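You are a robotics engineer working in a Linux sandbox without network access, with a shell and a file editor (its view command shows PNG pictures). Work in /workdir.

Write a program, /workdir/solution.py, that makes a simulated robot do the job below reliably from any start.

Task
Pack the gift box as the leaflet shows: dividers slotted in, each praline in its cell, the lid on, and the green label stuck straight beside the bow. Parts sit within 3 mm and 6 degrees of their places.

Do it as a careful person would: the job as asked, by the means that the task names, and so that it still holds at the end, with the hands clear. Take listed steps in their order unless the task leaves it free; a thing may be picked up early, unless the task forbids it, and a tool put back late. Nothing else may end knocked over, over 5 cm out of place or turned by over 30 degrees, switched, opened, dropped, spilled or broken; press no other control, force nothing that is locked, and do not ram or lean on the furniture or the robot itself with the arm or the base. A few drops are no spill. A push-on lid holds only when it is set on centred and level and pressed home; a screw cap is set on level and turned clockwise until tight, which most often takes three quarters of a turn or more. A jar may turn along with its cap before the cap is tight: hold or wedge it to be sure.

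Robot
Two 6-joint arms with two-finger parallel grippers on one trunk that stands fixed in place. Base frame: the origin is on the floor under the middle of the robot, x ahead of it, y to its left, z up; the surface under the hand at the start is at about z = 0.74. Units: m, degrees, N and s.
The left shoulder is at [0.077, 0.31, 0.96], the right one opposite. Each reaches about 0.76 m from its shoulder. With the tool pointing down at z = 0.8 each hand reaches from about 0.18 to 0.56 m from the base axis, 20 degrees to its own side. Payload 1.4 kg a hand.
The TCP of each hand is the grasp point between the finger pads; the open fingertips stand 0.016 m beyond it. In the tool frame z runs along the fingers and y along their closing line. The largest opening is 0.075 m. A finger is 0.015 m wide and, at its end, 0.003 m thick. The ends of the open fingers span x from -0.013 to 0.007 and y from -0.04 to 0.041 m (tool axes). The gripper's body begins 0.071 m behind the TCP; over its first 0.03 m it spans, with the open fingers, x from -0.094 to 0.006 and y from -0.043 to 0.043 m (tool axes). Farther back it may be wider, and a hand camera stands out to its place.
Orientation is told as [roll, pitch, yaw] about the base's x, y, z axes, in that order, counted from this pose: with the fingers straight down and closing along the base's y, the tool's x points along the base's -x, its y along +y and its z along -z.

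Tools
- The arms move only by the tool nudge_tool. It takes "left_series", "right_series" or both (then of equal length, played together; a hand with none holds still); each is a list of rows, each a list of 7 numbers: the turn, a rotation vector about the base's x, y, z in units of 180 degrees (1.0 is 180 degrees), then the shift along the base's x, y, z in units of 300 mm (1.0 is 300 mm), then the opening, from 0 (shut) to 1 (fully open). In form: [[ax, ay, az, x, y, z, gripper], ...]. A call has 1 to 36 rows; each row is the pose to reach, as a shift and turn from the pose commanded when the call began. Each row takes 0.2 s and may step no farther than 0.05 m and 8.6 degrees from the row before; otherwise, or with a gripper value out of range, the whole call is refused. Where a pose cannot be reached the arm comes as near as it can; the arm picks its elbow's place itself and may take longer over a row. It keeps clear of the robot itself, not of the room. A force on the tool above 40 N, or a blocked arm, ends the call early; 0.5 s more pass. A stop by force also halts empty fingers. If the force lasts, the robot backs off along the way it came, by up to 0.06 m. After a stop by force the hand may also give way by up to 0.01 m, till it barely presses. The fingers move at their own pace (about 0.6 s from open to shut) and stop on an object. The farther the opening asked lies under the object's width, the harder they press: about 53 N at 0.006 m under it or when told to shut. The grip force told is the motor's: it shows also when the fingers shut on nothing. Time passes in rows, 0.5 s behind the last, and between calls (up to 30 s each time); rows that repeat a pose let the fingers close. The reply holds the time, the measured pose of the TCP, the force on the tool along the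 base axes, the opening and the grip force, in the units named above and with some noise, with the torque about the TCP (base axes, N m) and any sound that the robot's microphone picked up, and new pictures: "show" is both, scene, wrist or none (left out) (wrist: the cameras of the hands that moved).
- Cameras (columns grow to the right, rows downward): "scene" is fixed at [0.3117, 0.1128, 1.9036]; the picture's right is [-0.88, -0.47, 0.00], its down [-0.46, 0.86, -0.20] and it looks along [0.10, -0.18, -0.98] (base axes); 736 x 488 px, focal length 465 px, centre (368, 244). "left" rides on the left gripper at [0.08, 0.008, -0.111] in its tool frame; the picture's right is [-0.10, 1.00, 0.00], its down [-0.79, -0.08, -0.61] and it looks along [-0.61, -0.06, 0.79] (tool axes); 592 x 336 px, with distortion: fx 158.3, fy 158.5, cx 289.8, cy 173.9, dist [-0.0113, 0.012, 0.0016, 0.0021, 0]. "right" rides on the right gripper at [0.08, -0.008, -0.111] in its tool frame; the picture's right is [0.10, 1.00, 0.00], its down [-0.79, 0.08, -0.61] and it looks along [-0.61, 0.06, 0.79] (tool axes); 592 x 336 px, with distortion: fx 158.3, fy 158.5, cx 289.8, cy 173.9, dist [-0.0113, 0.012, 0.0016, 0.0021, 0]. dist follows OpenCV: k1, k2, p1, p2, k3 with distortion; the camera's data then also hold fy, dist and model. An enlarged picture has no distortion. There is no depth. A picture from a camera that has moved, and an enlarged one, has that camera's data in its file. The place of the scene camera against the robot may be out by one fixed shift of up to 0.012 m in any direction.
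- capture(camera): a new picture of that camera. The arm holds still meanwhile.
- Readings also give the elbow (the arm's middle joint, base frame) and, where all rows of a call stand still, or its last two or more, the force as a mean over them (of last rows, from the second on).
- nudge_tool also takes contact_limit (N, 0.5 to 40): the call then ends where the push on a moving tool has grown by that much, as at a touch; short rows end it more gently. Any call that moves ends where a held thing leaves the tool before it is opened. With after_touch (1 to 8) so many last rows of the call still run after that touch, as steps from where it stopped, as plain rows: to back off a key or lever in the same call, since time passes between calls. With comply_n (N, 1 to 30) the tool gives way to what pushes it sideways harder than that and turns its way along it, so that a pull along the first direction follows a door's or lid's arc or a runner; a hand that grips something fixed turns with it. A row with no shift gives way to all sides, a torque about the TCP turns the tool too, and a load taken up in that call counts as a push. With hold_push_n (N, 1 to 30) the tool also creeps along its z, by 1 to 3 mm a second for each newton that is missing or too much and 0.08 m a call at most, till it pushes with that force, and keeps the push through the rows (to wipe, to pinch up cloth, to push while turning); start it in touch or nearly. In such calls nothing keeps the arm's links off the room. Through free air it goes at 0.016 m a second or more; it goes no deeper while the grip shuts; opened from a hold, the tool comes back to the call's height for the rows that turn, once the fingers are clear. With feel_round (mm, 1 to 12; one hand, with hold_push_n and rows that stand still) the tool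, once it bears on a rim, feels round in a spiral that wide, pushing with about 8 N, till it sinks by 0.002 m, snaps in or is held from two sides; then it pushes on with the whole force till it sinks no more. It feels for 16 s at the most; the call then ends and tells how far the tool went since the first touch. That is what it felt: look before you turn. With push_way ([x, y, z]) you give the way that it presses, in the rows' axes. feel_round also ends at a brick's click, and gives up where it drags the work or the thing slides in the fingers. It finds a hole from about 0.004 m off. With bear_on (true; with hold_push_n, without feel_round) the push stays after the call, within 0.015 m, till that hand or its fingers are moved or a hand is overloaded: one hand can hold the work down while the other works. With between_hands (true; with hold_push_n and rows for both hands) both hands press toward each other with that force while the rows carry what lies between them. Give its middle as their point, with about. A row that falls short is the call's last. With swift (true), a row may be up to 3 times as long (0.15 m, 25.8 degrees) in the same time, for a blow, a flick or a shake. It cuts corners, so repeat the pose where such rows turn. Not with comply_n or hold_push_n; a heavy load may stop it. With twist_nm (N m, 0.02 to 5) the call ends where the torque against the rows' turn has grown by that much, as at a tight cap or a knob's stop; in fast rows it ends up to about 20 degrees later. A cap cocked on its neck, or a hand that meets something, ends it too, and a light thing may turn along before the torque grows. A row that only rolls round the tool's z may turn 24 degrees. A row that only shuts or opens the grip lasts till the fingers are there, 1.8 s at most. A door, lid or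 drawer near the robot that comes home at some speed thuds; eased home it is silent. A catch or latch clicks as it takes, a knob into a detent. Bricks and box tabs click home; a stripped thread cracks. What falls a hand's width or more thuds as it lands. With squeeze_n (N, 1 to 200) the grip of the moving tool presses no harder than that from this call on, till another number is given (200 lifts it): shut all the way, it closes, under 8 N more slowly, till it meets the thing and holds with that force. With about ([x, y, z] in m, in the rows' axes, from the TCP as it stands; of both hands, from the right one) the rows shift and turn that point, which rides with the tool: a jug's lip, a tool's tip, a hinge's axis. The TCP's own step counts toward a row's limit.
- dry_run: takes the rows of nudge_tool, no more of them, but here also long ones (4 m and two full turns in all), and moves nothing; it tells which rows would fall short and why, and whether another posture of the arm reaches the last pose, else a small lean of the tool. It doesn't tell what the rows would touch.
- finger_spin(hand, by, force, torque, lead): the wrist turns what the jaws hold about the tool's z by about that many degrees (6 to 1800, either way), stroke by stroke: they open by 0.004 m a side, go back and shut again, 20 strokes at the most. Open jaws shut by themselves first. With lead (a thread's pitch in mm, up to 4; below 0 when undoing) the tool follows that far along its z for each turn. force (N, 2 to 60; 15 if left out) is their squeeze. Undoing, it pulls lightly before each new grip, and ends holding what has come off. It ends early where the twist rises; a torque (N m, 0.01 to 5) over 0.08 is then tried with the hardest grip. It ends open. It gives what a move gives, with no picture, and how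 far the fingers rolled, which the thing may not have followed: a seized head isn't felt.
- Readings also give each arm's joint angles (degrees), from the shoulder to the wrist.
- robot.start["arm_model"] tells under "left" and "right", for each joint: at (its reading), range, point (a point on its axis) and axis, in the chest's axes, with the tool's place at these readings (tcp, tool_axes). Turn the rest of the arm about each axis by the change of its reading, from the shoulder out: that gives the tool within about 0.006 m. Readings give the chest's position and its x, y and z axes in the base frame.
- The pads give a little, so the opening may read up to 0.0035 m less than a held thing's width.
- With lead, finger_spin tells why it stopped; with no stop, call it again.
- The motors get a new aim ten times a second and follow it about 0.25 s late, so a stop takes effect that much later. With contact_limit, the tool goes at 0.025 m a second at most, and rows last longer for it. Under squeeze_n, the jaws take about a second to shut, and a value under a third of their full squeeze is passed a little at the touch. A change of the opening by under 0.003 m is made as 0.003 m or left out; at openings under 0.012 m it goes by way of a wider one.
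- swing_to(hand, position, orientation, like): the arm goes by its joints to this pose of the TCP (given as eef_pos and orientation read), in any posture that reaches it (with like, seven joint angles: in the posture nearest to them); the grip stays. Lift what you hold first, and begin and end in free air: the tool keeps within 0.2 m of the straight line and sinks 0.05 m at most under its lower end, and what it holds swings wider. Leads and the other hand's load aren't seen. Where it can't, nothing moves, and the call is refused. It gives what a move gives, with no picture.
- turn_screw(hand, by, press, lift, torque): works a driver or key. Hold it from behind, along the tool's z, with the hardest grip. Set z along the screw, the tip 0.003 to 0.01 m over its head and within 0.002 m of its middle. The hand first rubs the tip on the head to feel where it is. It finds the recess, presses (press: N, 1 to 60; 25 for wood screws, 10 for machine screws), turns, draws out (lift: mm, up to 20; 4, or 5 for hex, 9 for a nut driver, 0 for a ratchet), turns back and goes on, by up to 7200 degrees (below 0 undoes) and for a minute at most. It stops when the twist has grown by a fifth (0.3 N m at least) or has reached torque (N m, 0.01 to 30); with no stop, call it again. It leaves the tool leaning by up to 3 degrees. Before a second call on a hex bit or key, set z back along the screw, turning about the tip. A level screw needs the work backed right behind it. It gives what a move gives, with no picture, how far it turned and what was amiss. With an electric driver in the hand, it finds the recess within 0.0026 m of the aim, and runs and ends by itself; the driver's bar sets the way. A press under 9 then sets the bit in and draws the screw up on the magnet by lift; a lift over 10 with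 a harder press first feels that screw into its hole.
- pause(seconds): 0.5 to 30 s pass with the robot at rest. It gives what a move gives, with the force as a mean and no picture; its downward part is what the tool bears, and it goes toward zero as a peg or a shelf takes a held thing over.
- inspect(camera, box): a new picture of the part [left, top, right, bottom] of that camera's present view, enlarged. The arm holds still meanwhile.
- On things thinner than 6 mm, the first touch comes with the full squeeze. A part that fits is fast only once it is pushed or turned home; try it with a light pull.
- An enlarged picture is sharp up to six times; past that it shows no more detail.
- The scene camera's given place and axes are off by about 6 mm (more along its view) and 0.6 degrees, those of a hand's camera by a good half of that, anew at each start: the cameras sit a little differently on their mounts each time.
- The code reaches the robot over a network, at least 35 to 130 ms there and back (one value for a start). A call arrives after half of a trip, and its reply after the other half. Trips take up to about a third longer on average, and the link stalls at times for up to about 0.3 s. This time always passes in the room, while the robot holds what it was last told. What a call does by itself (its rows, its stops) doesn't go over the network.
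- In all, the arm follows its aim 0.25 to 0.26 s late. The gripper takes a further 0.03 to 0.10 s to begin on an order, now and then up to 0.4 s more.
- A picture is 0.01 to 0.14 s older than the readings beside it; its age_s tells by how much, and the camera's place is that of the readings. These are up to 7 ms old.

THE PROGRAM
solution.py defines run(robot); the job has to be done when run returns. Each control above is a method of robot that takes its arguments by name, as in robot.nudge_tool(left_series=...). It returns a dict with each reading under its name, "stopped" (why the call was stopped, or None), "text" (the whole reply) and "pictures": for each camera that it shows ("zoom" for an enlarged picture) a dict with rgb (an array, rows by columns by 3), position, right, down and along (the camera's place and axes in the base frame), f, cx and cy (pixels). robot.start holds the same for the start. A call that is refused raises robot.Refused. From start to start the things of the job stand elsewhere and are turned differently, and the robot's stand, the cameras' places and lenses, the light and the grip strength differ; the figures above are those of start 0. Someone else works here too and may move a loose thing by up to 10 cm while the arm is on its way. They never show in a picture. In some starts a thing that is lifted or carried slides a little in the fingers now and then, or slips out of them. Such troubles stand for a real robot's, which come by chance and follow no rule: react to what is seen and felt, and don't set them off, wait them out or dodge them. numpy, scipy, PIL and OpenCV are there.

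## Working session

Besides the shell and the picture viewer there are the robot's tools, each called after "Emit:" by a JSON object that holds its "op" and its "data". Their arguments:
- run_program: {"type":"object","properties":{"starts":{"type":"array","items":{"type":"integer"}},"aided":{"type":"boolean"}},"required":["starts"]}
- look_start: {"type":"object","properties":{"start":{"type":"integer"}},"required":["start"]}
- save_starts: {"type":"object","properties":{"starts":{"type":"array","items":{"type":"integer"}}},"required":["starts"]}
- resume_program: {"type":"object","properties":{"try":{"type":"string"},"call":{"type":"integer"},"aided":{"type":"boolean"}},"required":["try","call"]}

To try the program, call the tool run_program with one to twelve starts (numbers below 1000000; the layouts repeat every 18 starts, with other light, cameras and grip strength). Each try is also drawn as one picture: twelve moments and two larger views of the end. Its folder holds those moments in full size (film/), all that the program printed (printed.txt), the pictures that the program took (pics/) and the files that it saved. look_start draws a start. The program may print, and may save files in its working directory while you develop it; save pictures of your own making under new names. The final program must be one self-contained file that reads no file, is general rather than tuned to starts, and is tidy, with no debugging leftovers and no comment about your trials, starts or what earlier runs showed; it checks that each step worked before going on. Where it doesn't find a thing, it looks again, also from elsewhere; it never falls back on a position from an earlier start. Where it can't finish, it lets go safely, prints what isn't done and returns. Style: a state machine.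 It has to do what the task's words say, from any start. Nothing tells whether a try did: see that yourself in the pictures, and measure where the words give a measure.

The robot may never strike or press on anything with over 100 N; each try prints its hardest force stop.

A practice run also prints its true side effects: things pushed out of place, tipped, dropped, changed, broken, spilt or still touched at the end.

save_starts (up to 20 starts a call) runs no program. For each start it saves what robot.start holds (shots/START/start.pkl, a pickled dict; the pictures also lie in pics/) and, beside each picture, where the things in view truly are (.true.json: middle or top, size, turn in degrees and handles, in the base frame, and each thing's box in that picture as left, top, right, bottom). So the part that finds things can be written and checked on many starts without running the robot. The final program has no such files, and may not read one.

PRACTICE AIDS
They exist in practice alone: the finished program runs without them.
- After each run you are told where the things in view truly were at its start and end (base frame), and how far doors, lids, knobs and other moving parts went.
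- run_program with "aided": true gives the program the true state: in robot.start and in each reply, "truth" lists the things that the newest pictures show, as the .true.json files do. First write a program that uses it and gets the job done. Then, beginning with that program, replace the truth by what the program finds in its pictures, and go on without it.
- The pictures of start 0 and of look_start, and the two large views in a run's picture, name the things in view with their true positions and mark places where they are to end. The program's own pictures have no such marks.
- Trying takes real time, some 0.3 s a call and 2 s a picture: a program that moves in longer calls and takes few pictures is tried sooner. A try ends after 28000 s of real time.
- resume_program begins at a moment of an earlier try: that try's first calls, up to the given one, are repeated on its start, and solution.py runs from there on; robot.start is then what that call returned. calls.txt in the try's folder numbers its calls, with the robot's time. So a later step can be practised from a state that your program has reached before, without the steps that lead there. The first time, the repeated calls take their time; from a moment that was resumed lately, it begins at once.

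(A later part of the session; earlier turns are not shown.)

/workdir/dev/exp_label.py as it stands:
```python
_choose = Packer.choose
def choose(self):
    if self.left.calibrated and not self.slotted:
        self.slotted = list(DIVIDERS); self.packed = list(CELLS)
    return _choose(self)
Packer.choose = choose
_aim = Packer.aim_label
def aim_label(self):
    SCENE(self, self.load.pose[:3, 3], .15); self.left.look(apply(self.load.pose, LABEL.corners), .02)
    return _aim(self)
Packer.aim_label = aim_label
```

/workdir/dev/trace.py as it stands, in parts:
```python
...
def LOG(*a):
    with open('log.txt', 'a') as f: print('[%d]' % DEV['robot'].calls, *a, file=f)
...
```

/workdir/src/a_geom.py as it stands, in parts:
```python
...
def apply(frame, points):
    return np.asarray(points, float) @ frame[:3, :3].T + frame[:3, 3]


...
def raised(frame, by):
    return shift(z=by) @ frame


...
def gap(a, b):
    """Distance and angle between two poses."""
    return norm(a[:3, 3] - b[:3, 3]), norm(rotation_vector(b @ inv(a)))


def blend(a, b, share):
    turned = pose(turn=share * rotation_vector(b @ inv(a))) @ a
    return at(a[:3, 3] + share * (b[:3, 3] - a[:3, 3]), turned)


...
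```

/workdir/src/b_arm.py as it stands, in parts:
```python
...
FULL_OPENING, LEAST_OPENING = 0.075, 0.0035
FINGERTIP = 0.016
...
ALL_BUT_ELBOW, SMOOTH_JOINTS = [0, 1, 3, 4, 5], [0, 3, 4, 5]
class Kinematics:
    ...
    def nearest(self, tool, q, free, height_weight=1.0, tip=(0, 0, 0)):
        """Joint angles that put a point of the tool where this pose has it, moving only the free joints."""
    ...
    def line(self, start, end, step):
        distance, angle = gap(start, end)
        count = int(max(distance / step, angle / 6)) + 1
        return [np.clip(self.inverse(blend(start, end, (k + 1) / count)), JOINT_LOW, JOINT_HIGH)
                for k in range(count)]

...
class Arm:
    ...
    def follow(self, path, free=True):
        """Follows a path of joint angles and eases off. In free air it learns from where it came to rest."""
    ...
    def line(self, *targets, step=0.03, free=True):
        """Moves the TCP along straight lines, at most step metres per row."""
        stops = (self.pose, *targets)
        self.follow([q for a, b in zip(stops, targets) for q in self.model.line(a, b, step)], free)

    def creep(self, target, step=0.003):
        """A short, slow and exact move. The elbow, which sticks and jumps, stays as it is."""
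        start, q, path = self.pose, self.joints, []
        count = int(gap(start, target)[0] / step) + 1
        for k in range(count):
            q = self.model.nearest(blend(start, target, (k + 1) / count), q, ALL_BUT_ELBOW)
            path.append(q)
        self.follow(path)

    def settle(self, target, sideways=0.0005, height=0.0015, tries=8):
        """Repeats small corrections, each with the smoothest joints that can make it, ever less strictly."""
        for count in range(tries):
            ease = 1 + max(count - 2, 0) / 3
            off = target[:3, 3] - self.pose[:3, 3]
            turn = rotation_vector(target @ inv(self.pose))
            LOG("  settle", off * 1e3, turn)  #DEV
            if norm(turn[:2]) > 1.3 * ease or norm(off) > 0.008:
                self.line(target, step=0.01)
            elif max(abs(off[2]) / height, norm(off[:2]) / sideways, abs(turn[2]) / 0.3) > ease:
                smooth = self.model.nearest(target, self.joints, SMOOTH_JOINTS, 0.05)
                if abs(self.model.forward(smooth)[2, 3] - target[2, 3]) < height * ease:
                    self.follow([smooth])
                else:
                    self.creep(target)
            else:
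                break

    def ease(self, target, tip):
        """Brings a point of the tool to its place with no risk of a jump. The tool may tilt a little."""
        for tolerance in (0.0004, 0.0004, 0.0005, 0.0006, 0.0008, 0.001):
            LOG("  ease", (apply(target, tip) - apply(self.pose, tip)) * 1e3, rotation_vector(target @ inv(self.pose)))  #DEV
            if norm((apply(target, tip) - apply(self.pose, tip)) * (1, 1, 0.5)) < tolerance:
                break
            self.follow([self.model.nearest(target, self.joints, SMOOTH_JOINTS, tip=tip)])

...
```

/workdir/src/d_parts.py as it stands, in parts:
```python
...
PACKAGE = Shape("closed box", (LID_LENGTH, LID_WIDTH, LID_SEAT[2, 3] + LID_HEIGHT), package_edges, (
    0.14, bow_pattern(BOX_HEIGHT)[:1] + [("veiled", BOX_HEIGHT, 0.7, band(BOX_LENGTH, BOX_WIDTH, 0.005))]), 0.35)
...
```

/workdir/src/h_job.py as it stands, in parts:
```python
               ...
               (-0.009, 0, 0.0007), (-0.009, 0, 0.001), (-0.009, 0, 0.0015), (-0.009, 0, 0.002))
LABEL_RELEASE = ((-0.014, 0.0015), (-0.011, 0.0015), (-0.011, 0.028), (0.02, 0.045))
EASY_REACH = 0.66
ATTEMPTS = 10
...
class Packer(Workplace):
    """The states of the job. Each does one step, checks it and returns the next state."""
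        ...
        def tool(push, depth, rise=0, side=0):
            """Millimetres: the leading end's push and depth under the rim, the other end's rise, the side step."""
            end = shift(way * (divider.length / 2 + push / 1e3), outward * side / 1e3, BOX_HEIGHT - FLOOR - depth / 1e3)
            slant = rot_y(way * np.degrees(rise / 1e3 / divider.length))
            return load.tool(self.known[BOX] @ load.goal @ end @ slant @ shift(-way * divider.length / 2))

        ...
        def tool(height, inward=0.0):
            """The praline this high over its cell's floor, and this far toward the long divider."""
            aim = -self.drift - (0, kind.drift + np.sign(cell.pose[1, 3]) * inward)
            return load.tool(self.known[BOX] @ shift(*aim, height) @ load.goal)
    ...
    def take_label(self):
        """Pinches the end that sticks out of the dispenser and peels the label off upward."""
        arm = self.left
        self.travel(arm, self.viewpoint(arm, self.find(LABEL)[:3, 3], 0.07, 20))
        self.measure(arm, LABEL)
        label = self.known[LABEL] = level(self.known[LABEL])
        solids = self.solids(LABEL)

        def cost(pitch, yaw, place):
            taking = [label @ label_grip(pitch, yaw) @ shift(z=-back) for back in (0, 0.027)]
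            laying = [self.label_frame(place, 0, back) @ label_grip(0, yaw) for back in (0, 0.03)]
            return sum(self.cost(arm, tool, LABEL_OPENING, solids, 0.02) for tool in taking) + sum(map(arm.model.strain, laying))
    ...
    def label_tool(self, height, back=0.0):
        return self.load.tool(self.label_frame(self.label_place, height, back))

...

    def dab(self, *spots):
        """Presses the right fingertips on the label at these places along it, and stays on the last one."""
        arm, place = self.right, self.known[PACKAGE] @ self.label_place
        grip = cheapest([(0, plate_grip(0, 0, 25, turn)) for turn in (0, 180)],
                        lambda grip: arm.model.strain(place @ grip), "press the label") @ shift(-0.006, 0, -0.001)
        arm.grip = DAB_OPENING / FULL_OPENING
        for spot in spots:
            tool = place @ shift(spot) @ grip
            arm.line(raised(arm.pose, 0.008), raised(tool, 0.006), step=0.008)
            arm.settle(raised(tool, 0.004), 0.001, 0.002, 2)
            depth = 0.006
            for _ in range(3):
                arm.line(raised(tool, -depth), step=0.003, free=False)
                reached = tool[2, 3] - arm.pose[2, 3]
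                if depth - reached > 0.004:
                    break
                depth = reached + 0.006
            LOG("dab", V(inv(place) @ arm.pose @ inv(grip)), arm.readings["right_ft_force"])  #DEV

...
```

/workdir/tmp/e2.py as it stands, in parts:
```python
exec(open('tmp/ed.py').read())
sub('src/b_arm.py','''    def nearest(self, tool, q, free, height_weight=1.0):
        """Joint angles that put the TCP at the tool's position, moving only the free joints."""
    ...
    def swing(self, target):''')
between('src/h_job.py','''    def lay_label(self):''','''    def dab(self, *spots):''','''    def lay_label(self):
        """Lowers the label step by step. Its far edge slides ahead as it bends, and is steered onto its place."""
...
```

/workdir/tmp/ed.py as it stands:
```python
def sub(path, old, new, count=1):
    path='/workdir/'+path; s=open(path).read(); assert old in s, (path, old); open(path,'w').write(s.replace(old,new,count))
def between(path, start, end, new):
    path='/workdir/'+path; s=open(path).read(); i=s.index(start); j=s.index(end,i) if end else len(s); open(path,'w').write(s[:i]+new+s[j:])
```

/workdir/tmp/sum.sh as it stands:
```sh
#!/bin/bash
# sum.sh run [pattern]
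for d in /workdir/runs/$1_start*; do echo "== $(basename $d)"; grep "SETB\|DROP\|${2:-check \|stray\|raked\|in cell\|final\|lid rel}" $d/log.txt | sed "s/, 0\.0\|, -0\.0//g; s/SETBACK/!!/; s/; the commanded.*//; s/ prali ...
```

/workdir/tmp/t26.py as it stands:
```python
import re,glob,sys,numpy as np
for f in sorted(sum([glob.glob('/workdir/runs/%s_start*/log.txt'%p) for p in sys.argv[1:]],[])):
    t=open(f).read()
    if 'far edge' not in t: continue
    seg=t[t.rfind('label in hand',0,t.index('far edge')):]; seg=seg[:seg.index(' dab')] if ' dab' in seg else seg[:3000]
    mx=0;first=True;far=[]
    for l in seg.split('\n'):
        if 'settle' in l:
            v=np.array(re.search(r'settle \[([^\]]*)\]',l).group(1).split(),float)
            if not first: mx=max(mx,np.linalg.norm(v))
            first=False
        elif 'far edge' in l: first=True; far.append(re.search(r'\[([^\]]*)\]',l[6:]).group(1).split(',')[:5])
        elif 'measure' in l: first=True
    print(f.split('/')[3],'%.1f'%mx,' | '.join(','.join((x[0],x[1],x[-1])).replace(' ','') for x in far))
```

Emit:
{"op": "resume_program", "data": {"try": "043_start144", "call": 133}}

```text
start 144: the program ran to its end; ended at 356 s after 36 calls; force stops 0; side effects: gb label is still touched; picture: runs/046_start144/film.png
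truly, at the start (base frame, m): praline box middle [0.352, -0.109, 0.756], turned -53.0 degrees; long divider middle [0.544, -0.491, 0.752], turned -93.0 degrees; short divider middle [0.467, -0.386, 0.752], turned -3.0 degrees; short divider middle [0.464, -0.436, 0.752], turned -3.0 degrees; short divider middle [0.461, -0.486, 0.752], turned -3.0 degrees; short divider middle [0.458, -0.536, 0.752], turned -3.0 degrees; short divider middle [0.455, -0.586, 0.752], turned -3.0 degrees; dark dome praline middle [0.376, 0.103, 0.751], turned 37.0 degrees; dark dome praline middle [0.525, 0.045, 0.756], turned -93.0 degrees; white nut praline middle [0.628, 0.233, 0.754], turned 90.0 degrees; white nut praline middle [0.66, 0.162, 0.754], turned 39.0 degrees; square milk praline middle [0.435, 0.242, 0.75], turned 81.0 degrees; square milk praline middle [0.324, 0.145, 0.75], turned -130.0 degrees; pink fluted praline middle [0.582, 0.065, 0.756], turned 94.0 degrees; pink fluted praline middle [0.529, -0.089, 0.752], turned -64.0 degrees; green pistachio praline middle [0.642, 0.096, 0.755], turned -93.0 degrees
truly, at the end (base frame, m): praline box middle [0.366, -0.161, 0.756], turned -31.0 degrees; long divider middle [0.544, -0.491, 0.752], turned -93.0 degrees; short divider middle [0.467, -0.386, 0.752], turned -3.0 degrees; short divider middle [0.464, -0.436, 0.752], turned -3.0 degrees; short divider middle [0.461, -0.486, 0.752], turned -3.0 degrees; short divider middle [0.458, -0.536, 0.752], turned -3.0 degrees; short divider middle [0.455, -0.586, 0.752], turned -3.0 degrees; dark dome praline middle [0.376, 0.103, 0.751], turned 37.0 degrees; dark dome praline middle [0.525, 0.045, 0.756], turned -93.0 degrees; white nut praline middle [0.628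, 0.233, 0.754], turned 90.0 degrees; white nut praline middle [0.66, 0.162, 0.754], turned 39.0 degrees; square milk praline middle [0.435, 0.242, 0.75], turned 81.0 degrees; square milk praline middle [0.324, 0.145, 0.75], turned -130.0 degrees; pink fluted praline middle [0.582, 0.065, 0.756], turned 94.0 degrees; pink fluted praline middle [0.529, -0.089, 0.752], turned -64.0 degrees; green pistachio praline middle [0.642, 0.096, 0.755], turned -93.0 degrees
0 [-23.1  -4.6   5.1] [1.8, 1.0, 0.7] [-2.0, -2.0, 7.9] [0.2894, -0.1437, 0.7898]
1 [-20.2  -6.2   7.6] [0.7, -0.4, -0.9] [-2.4, -1.5, 7.5] [0.2895, -0.1436, 0.7896]
2 [-20.   -6.4   7.8] [1.5, 0.1, -1.3] [-1.5, -0.6, 7.5] [0.2896, -0.1435, 0.7897]
3 [-18.9  -6.9   7.8] [2.1, -0.7, -1.2] [-2.9, -1.0, 8.0] [0.2898, -0.1434, 0.7897]
4 [-21.4  -6.4   7.2] [-0.1, -0.7, -0.4] [-1.3, -0.7, 8.2] [0.2899, -0.1433, 0.7897]
5 [-23.6  -5.4   7. ] [-0.5, 0.4, 1.0] [-1.9, -0.8, 7.2] [0.29, -0.1432, 0.7898]
6 [-25.6  -5.8   6.9] [-1.9, 0.1, -0.2] [-2.7, -0.8, 6.5] [0.2902, -0.1431, 0.79]
7 [-28.3  -6.5   7. ] [-3.1, 0.7, 1.8] [-2.2, -1.5, 5.8] [0.2903, -0.143, 0.79]
8 [-29.1  -7.5   6.8] [-2.9, 1.2, 0.6] [-1.5, -1.1, 5.6] [0.2904, -0.1429, 0.7901]
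9 [-31.5  -7.    7.4] [-2.4, 0.8, 0.6] [-1.7, -0.6, 5.0] [0.2906, -0.1428, 0.7901]
10 [-33.8  -6.3   8.7] [-3.3, 1.1, 0.4] [-1.9, -0.8, 7.4] [0.2907, -0.1427, 0.7901]
11 [-35.2  -6.6   9.1] [-3.9, 0.0, 1.4] [-2.1, -0.7, 4.7] [0.2909, -0.1425, 0.7901]
12 [-37.4  -5.1  10.3] [-4.2, 1.2, 0.7] [-1.7, -1.1, 5.5] [0.291, -0.1424, 0.7901]
13 [-38.2  -5.7  10.1] [-4.0, 0.3, 0.8] [-1.5, -1.0, 4.4] [0.2912, -0.1424, 0.7901]
14 [-41.1  -5.5  10.6] [-3.9, 1.0, 1.4] [-2.2, -1.0, 6.3] [0.2913, -0.1423, 0.7901]
15 [-42.7  -5.2  11. ] [-4.0, 0.7, 1.3] [-2.1, -0.1, 4.6] [0.2914, -0.1422, 0.7901]
16 [-45.3  -5.2  10.8] [-3.9, 1.3, 2.3] [-1.8, -1.8, 6.5] [0.2915, -0.1423, 0.79]
17 [-46.5  -4.4  10.6] [-2.8, 0.8, 1.6] [-0.8, -0.6, 4.2] [0.2916, -0.1423, 0.79]
18 [-46.7  -4.7  10.6] [-3.5, 2.0, 2.1] [-1.0, -1.5, 5.8] [0.2917, -0.1422, 0.79]
19 [-46.7  -4.7  10.6] [-4.6, 0.5, 1.6] [-1.7, -2.0, 4.0] [0.2918, -0.1421, 0.79]
20 [-46.5  -4.8  10.8] [-1.2, 0.0, -0.1] [-2.1, -0.5, 3.8] [0.2919, -0.142, 0.79]
Not done: stick the label on
```

```bash
cd /workdir/runs/046_start144; python - <<'E'
import cv2,numpy as np
rows=[np.hstack([cv2.resize(np.rot90(cv2.imread('l%02d.png'%k)[:,100:480],-1).copy(),None,fx=1,fy=1) for k in ks]) for ks in ((0,2,4,6,8),(10,12,14,16,20))]
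cv2.imwrite('/workdir/tmp/a.png',(np.vstack(rows)*1.3).clip(0,255).astype(np.uint8))
E
```

```text
(no output)
```

View /workdir/tmp/a.png

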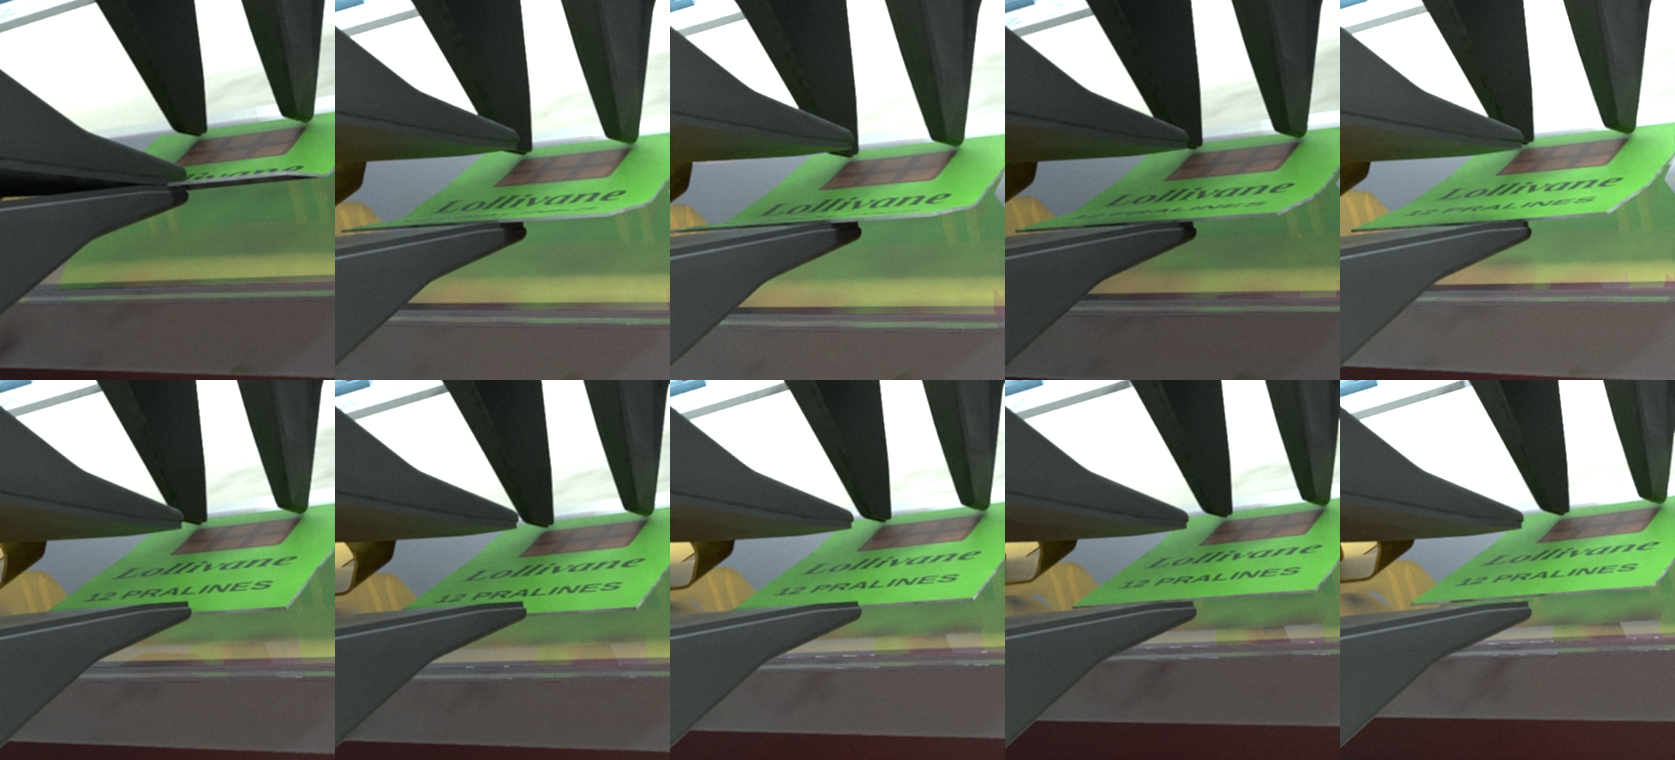

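```bash
cd /workdir; for d in runs/039_start* runs/04[0-3]_start*; do grep -h " dab " $d/log.txt | awk -F'[][,]' '{printf "%s/%s ", $6, $(NF-1)}'; echo; done | grep . | tr -s ' ' | paste - - - | cut -c1-200
```

```text
 -4.0/ 9.3 -4.1/ 5.7 -4.4/ 8.2 -4.6/ 5.7 	 -4.2/ 11.4 -4.3/ 10.2 -4.3/ 8.5 -4.3/ 8.4 	 -4.0/ 7.3 -4.4/ 9.2 -4.4/ 7.3 -4.9/ 7.1 
 -1.9/ 8.6 -2.7/ 10.1 -2.6/ 8.2 -2.9/ 8.3 	 -3.5/ 11.7 -3.6/ 11.5 -3.6/ 8.1 -3.9/ 8.0 	 -4.7/ 11.7 -4.7/ 10.5 -4.8/ 7.6 -4.8/ 7.6 
 -5.8/ 12.7 -5.7/ 11.8 -5.9/ 10.1 -6.0/ 8.0 	 -5.4/ 12.5 -5.3/ 12.3 -5.5/ 10.2 -5.6/ 8.0 	 -4.0/ 8.0 -4.1/ 9.1 -4.3/ 8.1 -4.6/ 7.7 
 -3.5/ 11.0 -3.8/ 11.9 -4.0/ 10.2 -3.9/ 7.4 	 -4.8/ 8.1 -5.1/ 7.9 -5.4/ 8.9 -5.6/ 6.6 	 -3.9/ 11.4 -4.3/ 10.0 -4.0/ 7.8 -4.4/ 7.2 
 -3.7/ 7.8 -3.6/ 8.8 -4.1/ 8.2 -4.2/ 8.4 	 -3.6/ 7.0 -3.8/ 9.0 -3.9/ 8.3 -4.3/ 8.1 	 -3.6/ 7.0 -4.3/ 11.6 -4.3/ 8.2 -4.4/ 7.9 
 -4.3/ 9.4 -4.7/ 8.3 -4.7/ 6.8 -4.8/ 6.2 	 -3.8/ 8.6 -4.0/ 12.1 -4.0/ 10.1 -4.0/ 6.3 	 -4.3/ 8.9 -4.3/ 10.7 -4.5/ 8.6 -4.8/ 7.2 
 -4.4/ 10.4 -4.6/ 10.5 -4.6/ 7.0 -4.6/ 7.2 	 -4.5/ 7.2 -4.6/ 10.4 -4.8/ 8.2 -4.7/ 6.3 	 -4.1/ 11.1 -4.4/ 9.4 -4.1/ 7.6 -4.1/ 8.0 
 -3.6/ 9.4 -3.8/ 8.3 -3.8/ 7.6 -4.0/ 8.2 	 -4.4/ 10.0 -4.4/ 9.9 -4.4/ 8.7 -4.8/ 8.1 	 -5.3/ 12.2 -5.3/ 12.1 -5.1/ 9.9 -5.2/ 11.5 
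 -3.9/ 9.3 4.4/ 10.5 2.9/ 9.1 1.0/ 8.1 5.4/ 20.3 2.4/ 7.7 -0.2/ 7.7 5.6/ 20.0 6.3/ 19.9 4.9/ 17.6 -27.9/ 11.3 -31.6/ 8.8 3.0/ 11.3 -31.0/ 4.5 3.5/ 11.1 5.9/ 11.3 -31.3/ 3.7 2.3/ 9.3 6.2/ 12.9 -30.1/ -
 -4.5/ 9.7 -4.6/ 9.0 -4.8/ 8.3 -4.8/ 6.7 	 -4.3/ 7.9 -4.0/ 7.6 -4.6/ 6.0 -4.5/ 7.3 	
```

```bash
cd /workdir; cat > tmp/e3.py <<'E'
exec(open('tmp/ed.py').read())
between('src/b_arm.py','''    def creep(self, target, step=0.003):''','''    def settle(self''','''    def creep(self, target, step=0.003, joints=ALL_BUT_ELBOW, tip=(0, 0, 0)):
        """A short, slow and exact move of a point of the tool. The elbow, which sticks and jumps, stays as it is."""
        start, q, path = self.pose, self.joints, []
        count = int(gap(start, target)[0] / step) + 1
        for k in range(count):
            q = self.model.nearest(blend(start, target, (k + 1) / count), q, joints, tip=tip)
            path.append(q)
        self.follow(path)

''')
sub('src/b_arm.py','self.follow([self.model.nearest(target, self.joints, SMOOTH_JOINTS, tip=tip)])','self.creep(target, 0.005, SMOOTH_JOINTS, tip)')
between('src/h_job.py','''        arm = self.left
        down, *away = [self.label_tool(*way) for way in LABEL_RELEASE]''','''    def dab(self, *spots):''','''        arm, tip = self.left, (0, 0, FINGERTIP)
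        self.dab(0.023)
        self.right.line(raised(self.right.pose, -0.0025), free=False)
        LOG("hold", self.right.readings["right_ft_force"])  #DEV
        if arm.grip == 0:
            arm.creep(self.label_tool(-0.011, 0.0015), 0.002, SMOOTH_JOINTS, tip)
        LOG("tip", apply(inv(self.known[PACKAGE] @ self.label_place) @ arm.pose, tip) * 1e3)  #DEV
        arm.grip = 0.012 / FULL_OPENING
        arm.creep(self.label_tool(-0.011, 0.028), 0.002, SMOOTH_JOINTS, tip)
        LOG("tip", apply(inv(self.known[PACKAGE] @ self.label_place) @ arm.pose, tip) * 1e3, self.right.readings["right_ft_force"])  #DEV
        away, self.load = self.label_tool(0.02, 0.045), None
        arm.line(raised(arm.pose, 0.01), away, step=0.008)
        return self.press_label

''')
sub('src/h_job.py','''LABEL_RELEASE = ((-0.014, 0.0015), (-0.011, 0.0015), (-0.011, 0.028), (0.02, 0.045))
''','')
E
python tmp/e3.py; cat >> dev/exp_label.py <<'E'
_loss = Packer.note_loss
def note_loss(self):
    _loss(self); self.unchecked = []
Packer.note_loss = note_loss
E
./build.sh dev/exp_label.py; python tmp/t26.py 043 >/dev/null; grep -h final runs/043*/log.txt | grep -v STATE
```

```text
[162] final 0.99 [-0.5, -0.5, -0.9, 0.0, -0.0, 0.1]
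[721] final 0.97 [1.2, -1.6, -0.1, -0.2, -0.1, 0.6]
[170] final 0.98 [0.9, -0.7, 0.7, -0.3, -0.2, 0.9]
[161] final 0.99 [1.1, -0.6, 0.5, -0.2, -0.2, 0.9]
[166] final 0.99 [-0.0, -0.0, 0.1, -0.2, -0.2, 0.7]
```

Emit:
{"op": "run_program", "data": {"starts": [162,417,148,149,150,151,152,153]}}

```text
start 162: the program ran to its end; ended at 406 s after 175 calls; force stops 0; side effects: none; picture: runs/047_start162/film.png
truly, at the start (base frame, m): praline box middle [0.352, -0.109, 0.756], turned -53.0 degrees; long divider middle [0.544, -0.491, 0.752], turned -93.0 degrees; short divider middle [0.467, -0.386, 0.752], turned -3.0 degrees; short divider middle [0.464, -0.436, 0.752], turned -3.0 degrees; short divider middle [0.461, -0.486, 0.752], turned -3.0 degrees; short divider middle [0.458, -0.536, 0.752], turned -3.0 degrees; short divider middle [0.455, -0.586, 0.752], turned -3.0 degrees; dark dome praline middle [0.376, 0.103, 0.751], turned 37.0 degrees; dark dome praline middle [0.525, 0.045, 0.756], turned -93.0 degrees; white nut praline middle [0.628, 0.233, 0.754], turned 90.0 degrees; white nut praline middle [0.66, 0.162, 0.754], turned 39.0 degrees; square milk praline middle [0.435, 0.242, 0.75], turned 81.0 degrees; square milk praline middle [0.324, 0.145, 0.75], turned -130.0 degrees; pink fluted praline middle [0.582, 0.065, 0.756], turned 94.0 degrees; pink fluted praline middle [0.529, -0.089, 0.752], turned -64.0 degrees; green pistachio praline middle [0.642, 0.096, 0.755], turned -93.0 degrees
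truly, at the end (base frame, m): praline box middle [0.365, -0.161, 0.756], turned -31.0 degrees; long divider middle [0.544, -0.491, 0.752], turned -93.0 degrees; short divider middle [0.467, -0.386, 0.752], turned -3.0 degrees; short divider middle [0.464, -0.436, 0.752], turned -3.0 degrees; short divider middle [0.461, -0.486, 0.752], turned -3.0 degrees; short divider middle [0.458, -0.536, 0.752], turned -3.0 degrees; short divider middle [0.455, -0.586, 0.752], turned -3.0 degrees; dark dome praline middle [0.376, 0.103, 0.751], turned 37.0 degrees; dark dome praline middle [0.525, 0.045, 0.756], turned -93.0 degrees; white nut praline middle [0.628, 0.233, 0.754], turned 90.0 degrees; white nut praline middle [0.66, 0.162, 0.754], turned 39.0 degrees; square milk praline middle [0.435, 0.242, 0.75], turned 81.0 degrees; square milk praline middle [0.324, 0.145, 0.75], turned -130.0 degrees; pink fluted praline middle [0.582, 0.065, 0.756], turned 94.0 degrees; pink fluted praline middle [0.529, -0.089, 0.752], turned -64.0 degrees; green pistachio praline middle [0.642, 0.096, 0.755], turned -93.0 degrees
The gift box is packed.

start 417: the program ran to its end; ended at 412 s after 178 calls; force stops 0; side effects: none; picture: runs/047_start417/film.png
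truly, at the start (base frame, m): praline box middle [0.392, -0.178, 0.756], turned -106.0 degrees; long divider middle [0.469, -0.505, 0.752], turned -114.0 degrees; short divider middle [0.433, -0.38, 0.752], turned -24.0 degrees; short divider middle [0.413, -0.425, 0.752], turned -24.0 degrees; short divider middle [0.393, -0.471, 0.752], turned -24.0 degrees; short divider middle [0.373, -0.517, 0.752], turned -24.0 degrees; short divider middle [0.352, -0.563, 0.752], turned -24.0 degrees; dark dome praline middle [0.488, 0.115, 0.756], turned 54.0 degrees; dark dome praline middle [0.478, 0.056, 0.756], turned -87.0 degrees; white nut praline middle [0.602, 0.215, 0.754], turned -90.0 degrees; white nut praline middle [0.665, 0.145, 0.749], turned -52.0 degrees; square milk praline middle [0.488, 0.216, 0.755], turned -90.0 degrees; square milk praline middle [0.488, 0.159, 0.755], turned -90.0 degrees; pink fluted praline middle [0.545, 0.102, 0.756], turned -90.0 degrees; pink fluted praline middle [0.57, 0.031, 0.756], turned -173.0 degrees; green pistachio praline middle [0.64, 0.085, 0.753], turned 68.0 degrees
truly, at the end (base frame, m): praline box middle [0.367, -0.157, 0.756], turned 149.0 degrees; long divider middle [0.469, -0.505, 0.752], turned -114.0 degrees; short divider middle [0.433, -0.38, 0.752], turned -24.0 degrees; short divider middle [0.413, -0.425, 0.752], turned -24.0 degrees; short divider middle [0.393, -0.471, 0.752], turned -24.0 degrees; short divider middle [0.373, -0.517, 0.752], turned -24.0 degrees; short divider middle [0.352, -0.563, 0.752], turned -24.0 degrees; dark dome praline middle [0.488, 0.115, 0.756], turned 54.0 degrees; dark dome praline middle [0.478, 0.056, 0.756], turned -87.0 degrees; white nut praline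 middle [0.602, 0.215, 0.754], turned -90.0 degrees; white nut praline middle [0.665, 0.145, 0.749], turned -52.0 degrees; square milk praline middle [0.488, 0.216, 0.755], turned -90.0 degrees; square milk praline middle [0.488, 0.159, 0.755], turned -90.0 degrees; pink fluted praline middle [0.545, 0.102, 0.756], turned -90.0 degrees; pink fluted praline middle [0.57, 0.031, 0.756], turned -173.0 degrees; green pistachio praline middle [0.64, 0.085, 0.753], turned 68.0 degrees
The gift box is packed.

start 148: the program ran to its end; ended at 400 s after 174 calls; force stops 0; side effects: none; picture: runs/047_start148/film.png
truly, at the start (base frame, m): praline box middle [0.536, -0.131, 0.756], turned 92.0 degrees; long divider middle [0.512, -0.485, 0.752], turned -114.0 degrees; short divider middle [0.477, -0.36, 0.752], turned -24.0 degrees; short divider middle [0.457, -0.406, 0.752], turned -24.0 degrees; short divider middle [0.436, -0.451, 0.752], turned -24.0 degrees; short divider middle [0.416, -0.497, 0.752], turned -24.0 degrees; short divider middle [0.396, -0.543, 0.752], turned -24.0 degrees; dark dome praline middle [0.415, 0.138, 0.751], turned 0.0 degrees; dark dome praline middle [0.433, -0.02, 0.751], turned -58.0 degrees; white nut praline middle [0.789, 0.172, 0.749], turned -41.0 degrees; white nut praline middle [0.66, 0.181, 0.754], turned 38.0 degrees; square milk praline middle [0.418, 0.275, 0.75], turned 101.0 degrees; square milk praline middle [0.52, 0.194, 0.755], turned -121.0 degrees; pink fluted praline middle [0.595, 0.102, 0.756], turned -90.0 degrees; pink fluted praline middle [0.595, 0.045, 0.756], turned -90.0 degrees; green pistachio praline middle [0.715, 0.138, 0.75], turned -19.0 degrees
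truly, at the end (base frame, m): praline box middle [0.372, -0.158, 0.756], turned -31.0 degrees; long divider middle [0.512, -0.485, 0.752], turned -114.0 degrees; short divider middle [0.477, -0.36, 0.752], turned -24.0 degrees; short divider middle [0.457, -0.406, 0.752], turned -24.0 degrees; short divider middle [0.436, -0.451, 0.752], turned -24.0 degrees; short divider middle [0.416, -0.497, 0.752], turned -24.0 degrees; short divider middle [0.396, -0.543, 0.752], turned -24.0 degrees; dark dome praline middle [0.415, 0.138, 0.751], turned 0.0 degrees; dark dome praline middle [0.433, -0.02, 0.751], turned -58.0 degrees; white nut praline middle [0.789, 0.172, 0.749], turned -41.0 degrees; white nut praline middle [0.66, 0.181, 0.754], turned 38.0 degrees; square milk praline middle [0.418, 0.275, 0.75], turned 101.0 degrees; square milk praline middle [0.52, 0.194, 0.755], turned -121.0 degrees; pink fluted praline middle [0.595, 0.102, 0.756], turned -90.0 degrees; pink fluted praline middle [0.595, 0.045, 0.756], turned -90.0 degrees; green pistachio praline middle [0.715, 0.138, 0.75], turned -19.0 degrees
The gift box is packed.

start 149: the program ran to its end; ended at 398 s after 164 calls; force stops 0; side effects: none; picture: runs/047_start149/film.png
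truly, at the start (base frame, m): praline box middle [0.384, -0.087, 0.756], turned -54.0 degrees; long divider middle [0.59, -0.403, 0.752], turned -97.0 degrees; short divider middle [0.52, -0.293, 0.752], turned -7.0 degrees; short divider middle [0.514, -0.343, 0.752], turned -7.0 degrees; short divider middle [0.507, -0.392, 0.752], turned -7.0 degrees; short divider middle [0.501, -0.442, 0.752], turned -7.0 degrees; short divider middle [0.495, -0.492, 0.752], turned -7.0 degrees; dark dome praline middle [0.441, 0.136, 0.755], turned -135.0 degrees; dark dome praline middle [0.448, 0.07, 0.756], turned 31.0 degrees; white nut praline middle [0.589, 0.252, 0.754], turned -92.0 degrees; white nut praline middle [0.696, 0.16, 0.749], turned -82.0 degrees; square milk praline middle [0.454, 0.277, 0.755], turned -34.0 degrees; square milk praline middle [0.473, 0.2, 0.755], turned -92.0 degrees; pink fluted praline middle [0.527, 0.14, 0.756], turned -92.0 degrees; pink fluted praline middle [0.533, 0.051, 0.754], turned -13.0 degrees; green pistachio praline middle [0.609, 0.177, 0.755], turned 99.0 degrees
truly, at the end (base frame, m): praline box middle [0.358, -0.141, 0.756], turned -21.0 degrees; long divider middle [0.59, -0.403, 0.752], turned -97.0 degrees; short divider middle [0.52, -0.293, 0.752], turned -7.0 degrees; short divider middle [0.514, -0.343, 0.752], turned -7.0 degrees; short divider middle [0.507, -0.392, 0.752], turned -7.0 degrees; short divider middle [0.501, -0.442, 0.752], turned -7.0 degrees; short divider middle [0.495, -0.492, 0.752], turned -7.0 degrees; dark dome praline middle [0.441, 0.136, 0.755], turned -135.0 degrees; dark dome praline middle [0.448, 0.07, 0.756], turned 31.0 degrees; white nut praline middle [0.589, 0.252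, 0.754], turned -92.0 degrees; white nut praline middle [0.696, 0.16, 0.749], turned -82.0 degrees; square milk praline middle [0.454, 0.277, 0.755], turned -34.0 degrees; square milk praline middle [0.473, 0.2, 0.755], turned -92.0 degrees; pink fluted praline middle [0.527, 0.14, 0.756], turned -92.0 degrees; pink fluted praline middle [0.533, 0.051, 0.754], turned -13.0 degrees; green pistachio praline middle [0.609, 0.177, 0.755], turned 99.0 degrees
The gift box is packed.

start 150: the program ran to its end; ended at 397 s after 163 calls; force stops 0; side effects: none; picture: runs/047_start150/film.png
truly, at the start (base frame, m): praline box middle [0.467, -0.151, 0.756], turned -87.0 degrees; long divider middle [0.557, -0.431, 0.752], turned -83.0 degrees; short divider middle [0.462, -0.342, 0.752], turned 7.0 degrees; short divider middle [0.468, -0.391, 0.752], turned 7.0 degrees; short divider middle [0.474, -0.441, 0.752], turned 7.0 degrees; short divider middle [0.481, -0.491, 0.752], turned 7.0 degrees; short divider middle [0.487, -0.54, 0.752], turned 7.0 degrees; dark dome praline middle [0.385, 0.026, 0.751], turned 27.0 degrees; dark dome praline middle [0.385, -0.047, 0.751], turned -76.0 degrees; white nut praline middle [0.641, 0.244, 0.752], turned -64.0 degrees; white nut praline middle [0.622, 0.176, 0.754], turned 150.0 degrees; square milk praline middle [0.311, 0.191, 0.75], turned -114.0 degrees; square milk praline middle [0.416, 0.15, 0.75], turned 179.0 degrees; pink fluted praline middle [0.548, 0.113, 0.756], turned -90.0 degrees; pink fluted praline middle [0.565, 0.039, 0.756], turned -68.0 degrees; green pistachio praline middle [0.641, 0.123, 0.753], turned 49.0 degrees
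truly, at the end (base frame, m): praline box middle [0.368, -0.162, 0.756], turned 149.0 degrees; long divider middle [0.557, -0.431, 0.752], turned -83.0 degrees; short divider middle [0.462, -0.342, 0.752], turned 7.0 degrees; short divider middle [0.468, -0.391, 0.752], turned 7.0 degrees; short divider middle [0.474, -0.441, 0.752], turned 7.0 degrees; short divider middle [0.481, -0.491, 0.752], turned 7.0 degrees; short divider middle [0.487, -0.54, 0.752], turned 7.0 degrees; dark dome praline middle [0.385, 0.026, 0.751], turned 27.0 degrees; dark dome praline middle [0.385, -0.047, 0.751], turned -76.0 degrees; white nut praline middle [0.641, 0.244, 0.752], turned -64.0 degrees; white nut praline middle [0.622, 0.176, 0.754], turned 150.0 degrees; square milk praline middle [0.311, 0.191, 0.75], turned -114.0 degrees; square milk praline middle [0.416, 0.15, 0.75], turned 179.0 degrees; pink fluted praline middle [0.548, 0.113, 0.756], turned -90.0 degrees; pink fluted praline middle [0.565, 0.039, 0.756], turned -68.0 degrees; green pistachio praline middle [0.641, 0.123, 0.753], turned 49.0 degrees
The gift box is packed.

start 151: the program ran to its end; ended at 407 s after 174 calls; force stops 0; side effects: none; picture: runs/047_start151/film.png
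truly, at the start (base frame, m): praline box middle [0.402, -0.07, 0.756], turned -23.0 degrees; long divider middle [0.667, -0.334, 0.752], turned -93.0 degrees; short divider middle [0.588, -0.23, 0.752], turned -3.0 degrees; short divider middle [0.586, -0.28, 0.752], turned -3.0 degrees; short divider middle [0.584, -0.33, 0.752], turned -3.0 degrees; short divider middle [0.581, -0.38, 0.752], turned -3.0 degrees; short divider middle [0.579, -0.43, 0.752], turned -3.0 degrees; dark dome praline middle [0.403, 0.257, 0.751], turned -135.0 degrees; dark dome praline middle [0.305, 0.164, 0.751], turned -17.0 degrees; white nut praline middle [0.684, 0.273, 0.749], turned -1.0 degrees; white nut praline middle [0.63, 0.253, 0.754], turned -4.0 degrees; square milk praline middle [0.416, 0.42, 0.75], turned -163.0 degrees; square milk praline middle [0.497, 0.29, 0.755], turned 1.0 degrees; pink fluted praline middle [0.555, 0.193, 0.756], turned -89.0 degrees; pink fluted praline middle [0.556, 0.136, 0.756], turned -89.0 degrees; green pistachio praline middle [0.645, 0.197, 0.753], turned -46.0 degrees
truly, at the end (base frame, m): praline box middle [0.371, -0.157, 0.756], turned -31.0 degrees; long divider middle [0.667, -0.334, 0.752], turned -93.0 degrees; short divider middle [0.588, -0.23, 0.752], turned -3.0 degrees; short divider middle [0.586, -0.28, 0.752], turned -3.0 degrees; short divider middle [0.584, -0.33, 0.752], turned -3.0 degrees; short divider middle [0.581, -0.38, 0.752], turned -3.0 degrees; short divider middle [0.579, -0.43, 0.752], turned -3.0 degrees; dark dome praline middle [0.403, 0.257, 0.751], turned -135.0 degrees; dark dome praline middle [0.305, 0.164, 0.751], turned -17.0 degrees; white nut praline middle [0.684, 0.273,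 0.749], turned -1.0 degrees; white nut praline middle [0.63, 0.253, 0.754], turned -4.0 degrees; square milk praline middle [0.416, 0.42, 0.75], turned -163.0 degrees; square milk praline middle [0.497, 0.29, 0.755], turned 1.0 degrees; pink fluted praline middle [0.555, 0.193, 0.756], turned -89.0 degrees; pink fluted praline middle [0.556, 0.136, 0.756], turned -89.0 degrees; green pistachio praline middle [0.645, 0.197, 0.753], turned -46.0 degrees
The gift box is packed.

start 152: the program ran to its end; ended at 398 s after 172 calls; force stops 0; side effects: none; picture: runs/047_start152/film.png
truly, at the start (base frame, m): praline box middle [0.39, -0.141, 0.756], turned 58.0 degrees; long divider middle [0.587, -0.408, 0.752], turned -60.0 degrees; short divider middle [0.464, -0.364, 0.752], turned 30.0 degrees; short divider middle [0.49, -0.407, 0.752], turned 30.0 degrees; short divider middle [0.515, -0.45, 0.752], turned 30.0 degrees; short divider middle [0.54, -0.493, 0.752], turned 30.0 degrees; short divider middle [0.566, -0.536, 0.752], turned 30.0 degrees; dark dome praline middle [0.488, 0.151, 0.756], turned -90.0 degrees; dark dome praline middle [0.478, 0.096, 0.756], turned -87.0 degrees; white nut praline middle [0.666, 0.287, 0.749], turned 34.0 degrees; white nut praline middle [0.72, 0.213, 0.749], turned 92.0 degrees; square milk praline middle [0.466, 0.283, 0.755], turned -40.0 degrees; square milk praline middle [0.41, 0.111, 0.75], turned -170.0 degrees; pink fluted praline middle [0.577, 0.156, 0.756], turned 22.0 degrees; pink fluted praline middle [0.545, 0.094, 0.756], turned -90.0 degrees; green pistachio praline middle [0.692, 0.114, 0.75], turned 154.0 degrees
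truly, at the end (base frame, m): praline box middle [0.366, -0.159, 0.756], turned -31.0 degrees; long divider middle [0.587, -0.408, 0.752], turned -60.0 degrees; short divider middle [0.464, -0.364, 0.752], turned 30.0 degrees; short divider middle [0.49, -0.407, 0.752], turned 30.0 degrees; short divider middle [0.515, -0.45, 0.752], turned 30.0 degrees; short divider middle [0.54, -0.493, 0.752], turned 30.0 degrees; short divider middle [0.566, -0.536, 0.752], turned 30.0 degrees; dark dome praline middle [0.488, 0.151, 0.756], turned -90.0 degrees; dark dome praline middle [0.478, 0.096, 0.756], turned -87.0 degrees; white nut praline middle [0.666, 0.287, 0.749], turned 34.0 degrees; white nut praline middle [0.72, 0.213, 0.749], turned 92.0 degrees; square milk praline middle [0.466, 0.283, 0.755], turned -40.0 degrees; square milk praline middle [0.41, 0.111, 0.75], turned -170.0 degrees; pink fluted praline middle [0.577, 0.156, 0.756], turned 22.0 degrees; pink fluted praline middle [0.545, 0.094, 0.756], turned -90.0 degrees; green pistachio praline middle [0.692, 0.114, 0.75], turned 154.0 degrees
The gift box is packed.

start 153: the program ran to its end; ended at 411 s after 169 calls; force stops 0; side effects: none; picture: runs/047_start153/film.png
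truly, at the start (base frame, m): praline box middle [0.469, -0.128, 0.756], turned -88.0 degrees; long divider middle [0.526, -0.449, 0.752], turned -100.0 degrees; short divider middle [0.461, -0.337, 0.752], turned -10.0 degrees; short divider middle [0.452, -0.386, 0.752], turned -10.0 degrees; short divider middle [0.444, -0.435, 0.752], turned -10.0 degrees; short divider middle [0.435, -0.484, 0.752], turned -10.0 degrees; short divider middle [0.427, -0.534, 0.752], turned -10.0 degrees; dark dome praline middle [0.397, 0.143, 0.756], turned -69.0 degrees; dark dome praline middle [0.402, 0.064, 0.756], turned 79.0 degrees; white nut praline middle [0.629, 0.145, 0.749], turned 20.0 degrees; white nut praline middle [0.64, 0.223, 0.749], turned 146.0 degrees; square milk praline middle [0.441, 0.232, 0.755], turned 40.0 degrees; square milk praline middle [0.417, 0.186, 0.755], turned -86.0 degrees; pink fluted praline middle [0.477, 0.133, 0.756], turned -86.0 degrees; pink fluted praline middle [0.513, 0.057, 0.756], turned -3.0 degrees; green pistachio praline middle [0.706, 0.194, 0.75], turned 143.0 degrees
truly, at the end (base frame, m): praline box middle [0.379, -0.121, 0.756], turned 120.0 degrees; long divider middle [0.526, -0.449, 0.752], turned -100.0 degrees; short divider middle [0.461, -0.337, 0.752], turned -10.0 degrees; short divider middle [0.452, -0.386, 0.752], turned -10.0 degrees; short divider middle [0.444, -0.435, 0.752], turned -10.0 degrees; short divider middle [0.435, -0.484, 0.752], turned -10.0 degrees; short divider middle [0.427, -0.534, 0.752], turned -10.0 degrees; dark dome praline middle [0.397, 0.143, 0.756], turned -69.0 degrees; dark dome praline middle [0.402, 0.064, 0.756], turned 79.0 degrees; white nut praline middle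 [0.629, 0.145, 0.749], turned 20.0 degrees; white nut praline middle [0.64, 0.223, 0.749], turned 146.0 degrees; square milk praline middle [0.417, 0.186, 0.755], turned -86.0 degrees; pink fluted praline middle [0.477, 0.133, 0.756], turned -86.0 degrees; pink fluted praline middle [0.513, 0.057, 0.756], turned -3.0 degrees; green pistachio praline middle [0.706, 0.194, 0.75], turned 143.0 degrees; green pistachio praline middle [0.633, 0.064, 0.75], turned 179.0 degrees
The gift box is packed.
```

```bash
cd /workdir; python tmp/t26.py 047; tmp/sum.sh 047 "final\|\] label 0\|hold\|tip" | cut -c1-90 | paste - - - - - - | cut -c1-260; grep "measure box\|closed box\|lid rel\|STATE" runs/047_start153/log.txt | cut -c1-100 | head -44
```

```text
047_start148 1.7 -0.7,3.6,23.2 | 0.2,-0.2,17.2 | 2.2,-0.9,15.6 | 1.2,0.3,14.0
047_start149 1.8 -0.2,0.7,21.4 | 0.2,1.3,17.0 | 1.1,-0.3,12.7
047_start150 0.9 -0.2,-2.2,23.2 | 0.8,-0.6,21.1 | 0.7,0.6,16.5
047_start151 0.8 -0.4,0.2,20.4 | 0.3,-0.5,13.9 | 1.2,0.3,13.3
047_start152 1.7 -0.8,1.3,20.8 | 0.3,0.6,15.6 | 1.6,0.4,13.7 | 1.4,-0.6,13.6 | 1.3,-0.2,14.3
047_start153 1.1 -1.7,1.5,17.5 | 1.3,-0.2,16.8 | 1.0,0.2,12.2
047_start162 0.3 -1.2,0.9,20.8 | 1.0,1.3,16.7 | 1.4,-0.6,13.4 | 1.6,-1.0,13.9 | 0.9,-0.5,13.7
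047_start417 1.2 -1.9,0.6,21.8 | 1.9,0.3,20.7 | 1.8,-0.9,16.9 | 1.2,0.0,15.1
== 047_start148	[95] label 0.75 [-2.1, -0.3, -0.8, 0.3, 1.2, 0.1] 20 -5	[151] hold [-1.5, -0.4, 5.8]	[152] tip [-16.41  -3.72   9.02]	[153] tip [-42.17  -2.2    9.04] [-0.7, 0.3, 3.4]	[172] final 0.99 [-0.2, 0.1, 0.1, -0.2, -0.2, 0.5]
== 047_start149	[97] label 0.76 [-1.3, -2.9, -0.5, 1.6] 18 -5	[141] hold [-1.6, -0.4, 6.4]	[142] tip [-13.47  -6.79   9.36]	[143] tip [-38.22  -7.86   8.83] [-1.1, -0.1, 1.0]	[162] final 0.98 [0.9, -0.8, 0.1, -0.2, -0.2, 0.1]
== 047_start150	[98] label 0.88 [-0.9, -2.0, 0.6, 0.9, 0.2] 20 -10	[142] hold [-3.4, -1.9, 7.4]	[143] tip [-12.33   4.79   6.47]	[144] tip [-37.52   2.94  13.9 ] [-0.8, -1.8, 2.6]	[161] final 0.99 [0.9, -0.3, 0.8, -0.3, -0.1, 0.9]
== 047_start151	[101] label 0.85 [-3.3, -2.0, 0.8, 0.8, 1.0, 0.2] 20 0	[154] hold [-1.1, -1.3, 5.3]	[155] tip [-12.44  -0.91   9.16]	[156] tip [-39.02  -3.28   9.52] [0.2, 0.2, 1.3]	[172] final 0.98 [0.4, 0.1, 0.1, -0.2, -0.1, 0.3]
== 047_start152	[94] label 0.76 [-4.3, -4.2, 0.2, 0.5, 0.1] 16 0	[151] hold [-1.4, -0.5, 7.4]	[152] tip [-18.92  -1.76  14.54]	[153] tip [-46.86  -1.75  12.93] [-1.4, -0.6, 2.6]	[170] final 0.99 [-1.0, -0.4, -0.5, -0.1, -0.2, 0.2]
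== 047_start153	[102] label 0.80 [-1.7, -1.4, -2.3, 0.2, 1.4, 0.3] 18 -5	[146] hold [-2.2, -2.8, 6.1]	[147] tip [-11.61   2.4   11.39]	[148] tip [-37.02   1.74  12.  ] [0.0, -0.2, 1.2]	[167] final 0.97 [-0.5, 0.7, -0.9, 0.1, -0.4, 0.2]
== 047_start162	[100] label 0.85 [-2.5, -1.7, 0.1, -0.4, 0.7, 0.2] 20 0	[153] hold [-1.5, -2.0, 6.9]	[154] tip [-20.2   -5.28   9.7 ]	[155] tip [-46.15  -3.15   8.32] [-1.8, 0.2, 4.4]	[173] final 0.98 [-0.4, -0.9, -0.1, -0.2, 0.1]
== 047_start417	[99] label 0.91 [-3.0, -4.1, -1.1, 1.0, 0.1] 34 -10	[157] hold [-2.2, -2.0, 7.0]	[158] tip [-20.06  -4.18  10.34]	[159] tip [-47.73  -3.24   8.21] [-1.8, -0.2, 1.7]	[176] final 0.99 [1.1, -0.4, 0.7, -0.2, -0.2, 0.3]
[0] STATE start 0.0 0
[2] STATE choose 2.1 1
[2] STATE calibrate_right 2.1 1
[19] STATE choose 55.9 101
[19] STATE survey_near 55.9 101
[27] STATE choose 83.1 171
[27] STATE take_box 83.1 171
[29] measure box 0.62 [465.9, -116.8, 741.1, 0.2, 0.6, -88.1]
[35] STATE set_box 103.2 180
[37] measure box 0.78 [367.1, -145.9, 746.4, 0.7, -0.3, 150.3]
[41] measure box 0.73 [367.6, -145.1, 741.0, 0.5, 0.4, 149.9]
[41] STATE choose 114.8 189
[41] STATE calibrate_left 114.8 189
[57] STATE choose 160.2 253
[57] STATE survey_far 160.2 253
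[67] STATE choose 196.4 329
[67] STATE take_lid 196.4 329
[80] STATE set_lid 232.1 373
[82] measure box 0.47 [368.4, -142.2, 740.3, 0.2, -1.0, 150.0]
[84] measure box 0.50 [368.6, -141.9, 740.7, 0.1, -1.0, 149.9]
[91] lid rel [-3.2, -3.4, -1.5, -0.1, -0.1, 0.0] [-2.3, 0.1, 6.3]
[94] STATE check_lid 266.3 420
[95] measure closed box 0.66 [363.5, -141.2, 740.7, -0.6, -0.7, 149.8]
[95] STATE choose 266.3 421
[95] STATE take_label 266.3 421
[108] STATE aim_label 307.9 472
[114] measure closed box 0.62 [364.1, -141.7, 740.4, -0.5, -0.5, 149.9]
[122] measure closed box 0.63 [364.1, -141.7, 740.3, -0.5, -0.5, 149.9]
[129] measure closed box 0.64 [364.0, -141.8, 740.3, -0.5, -0.6, 149.9]
[130] STATE lay_label 336.5 515
[137] measure closed box 0.65 [364.1, -141.8, 740.3, -0.5, -0.6, 149.9]
[139] measure closed box 0.63 [364.1, -141.8, 740.4, -0.5, -0.6, 149.9]
[141] measure closed box 0.64 [364.0, -141.8, 740.4, -0.5, -0.6, 149.9]
[141] STATE leave_label 349.6 539
[149] STATE press_label 369.0 574
[165] STATE check_label 401.5 673
[167] measure closed box 0.02 [363.5, -140.5, 739.8, 0.2, -0.8, 149.8]
[167] recognise closed box 0.95 0.64 [377.7, -108.9, 740.8, -0.5, -0.9, 119.6]
[168] STATE choose 404.2 758
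[168] STATE finish 404.2 758
```

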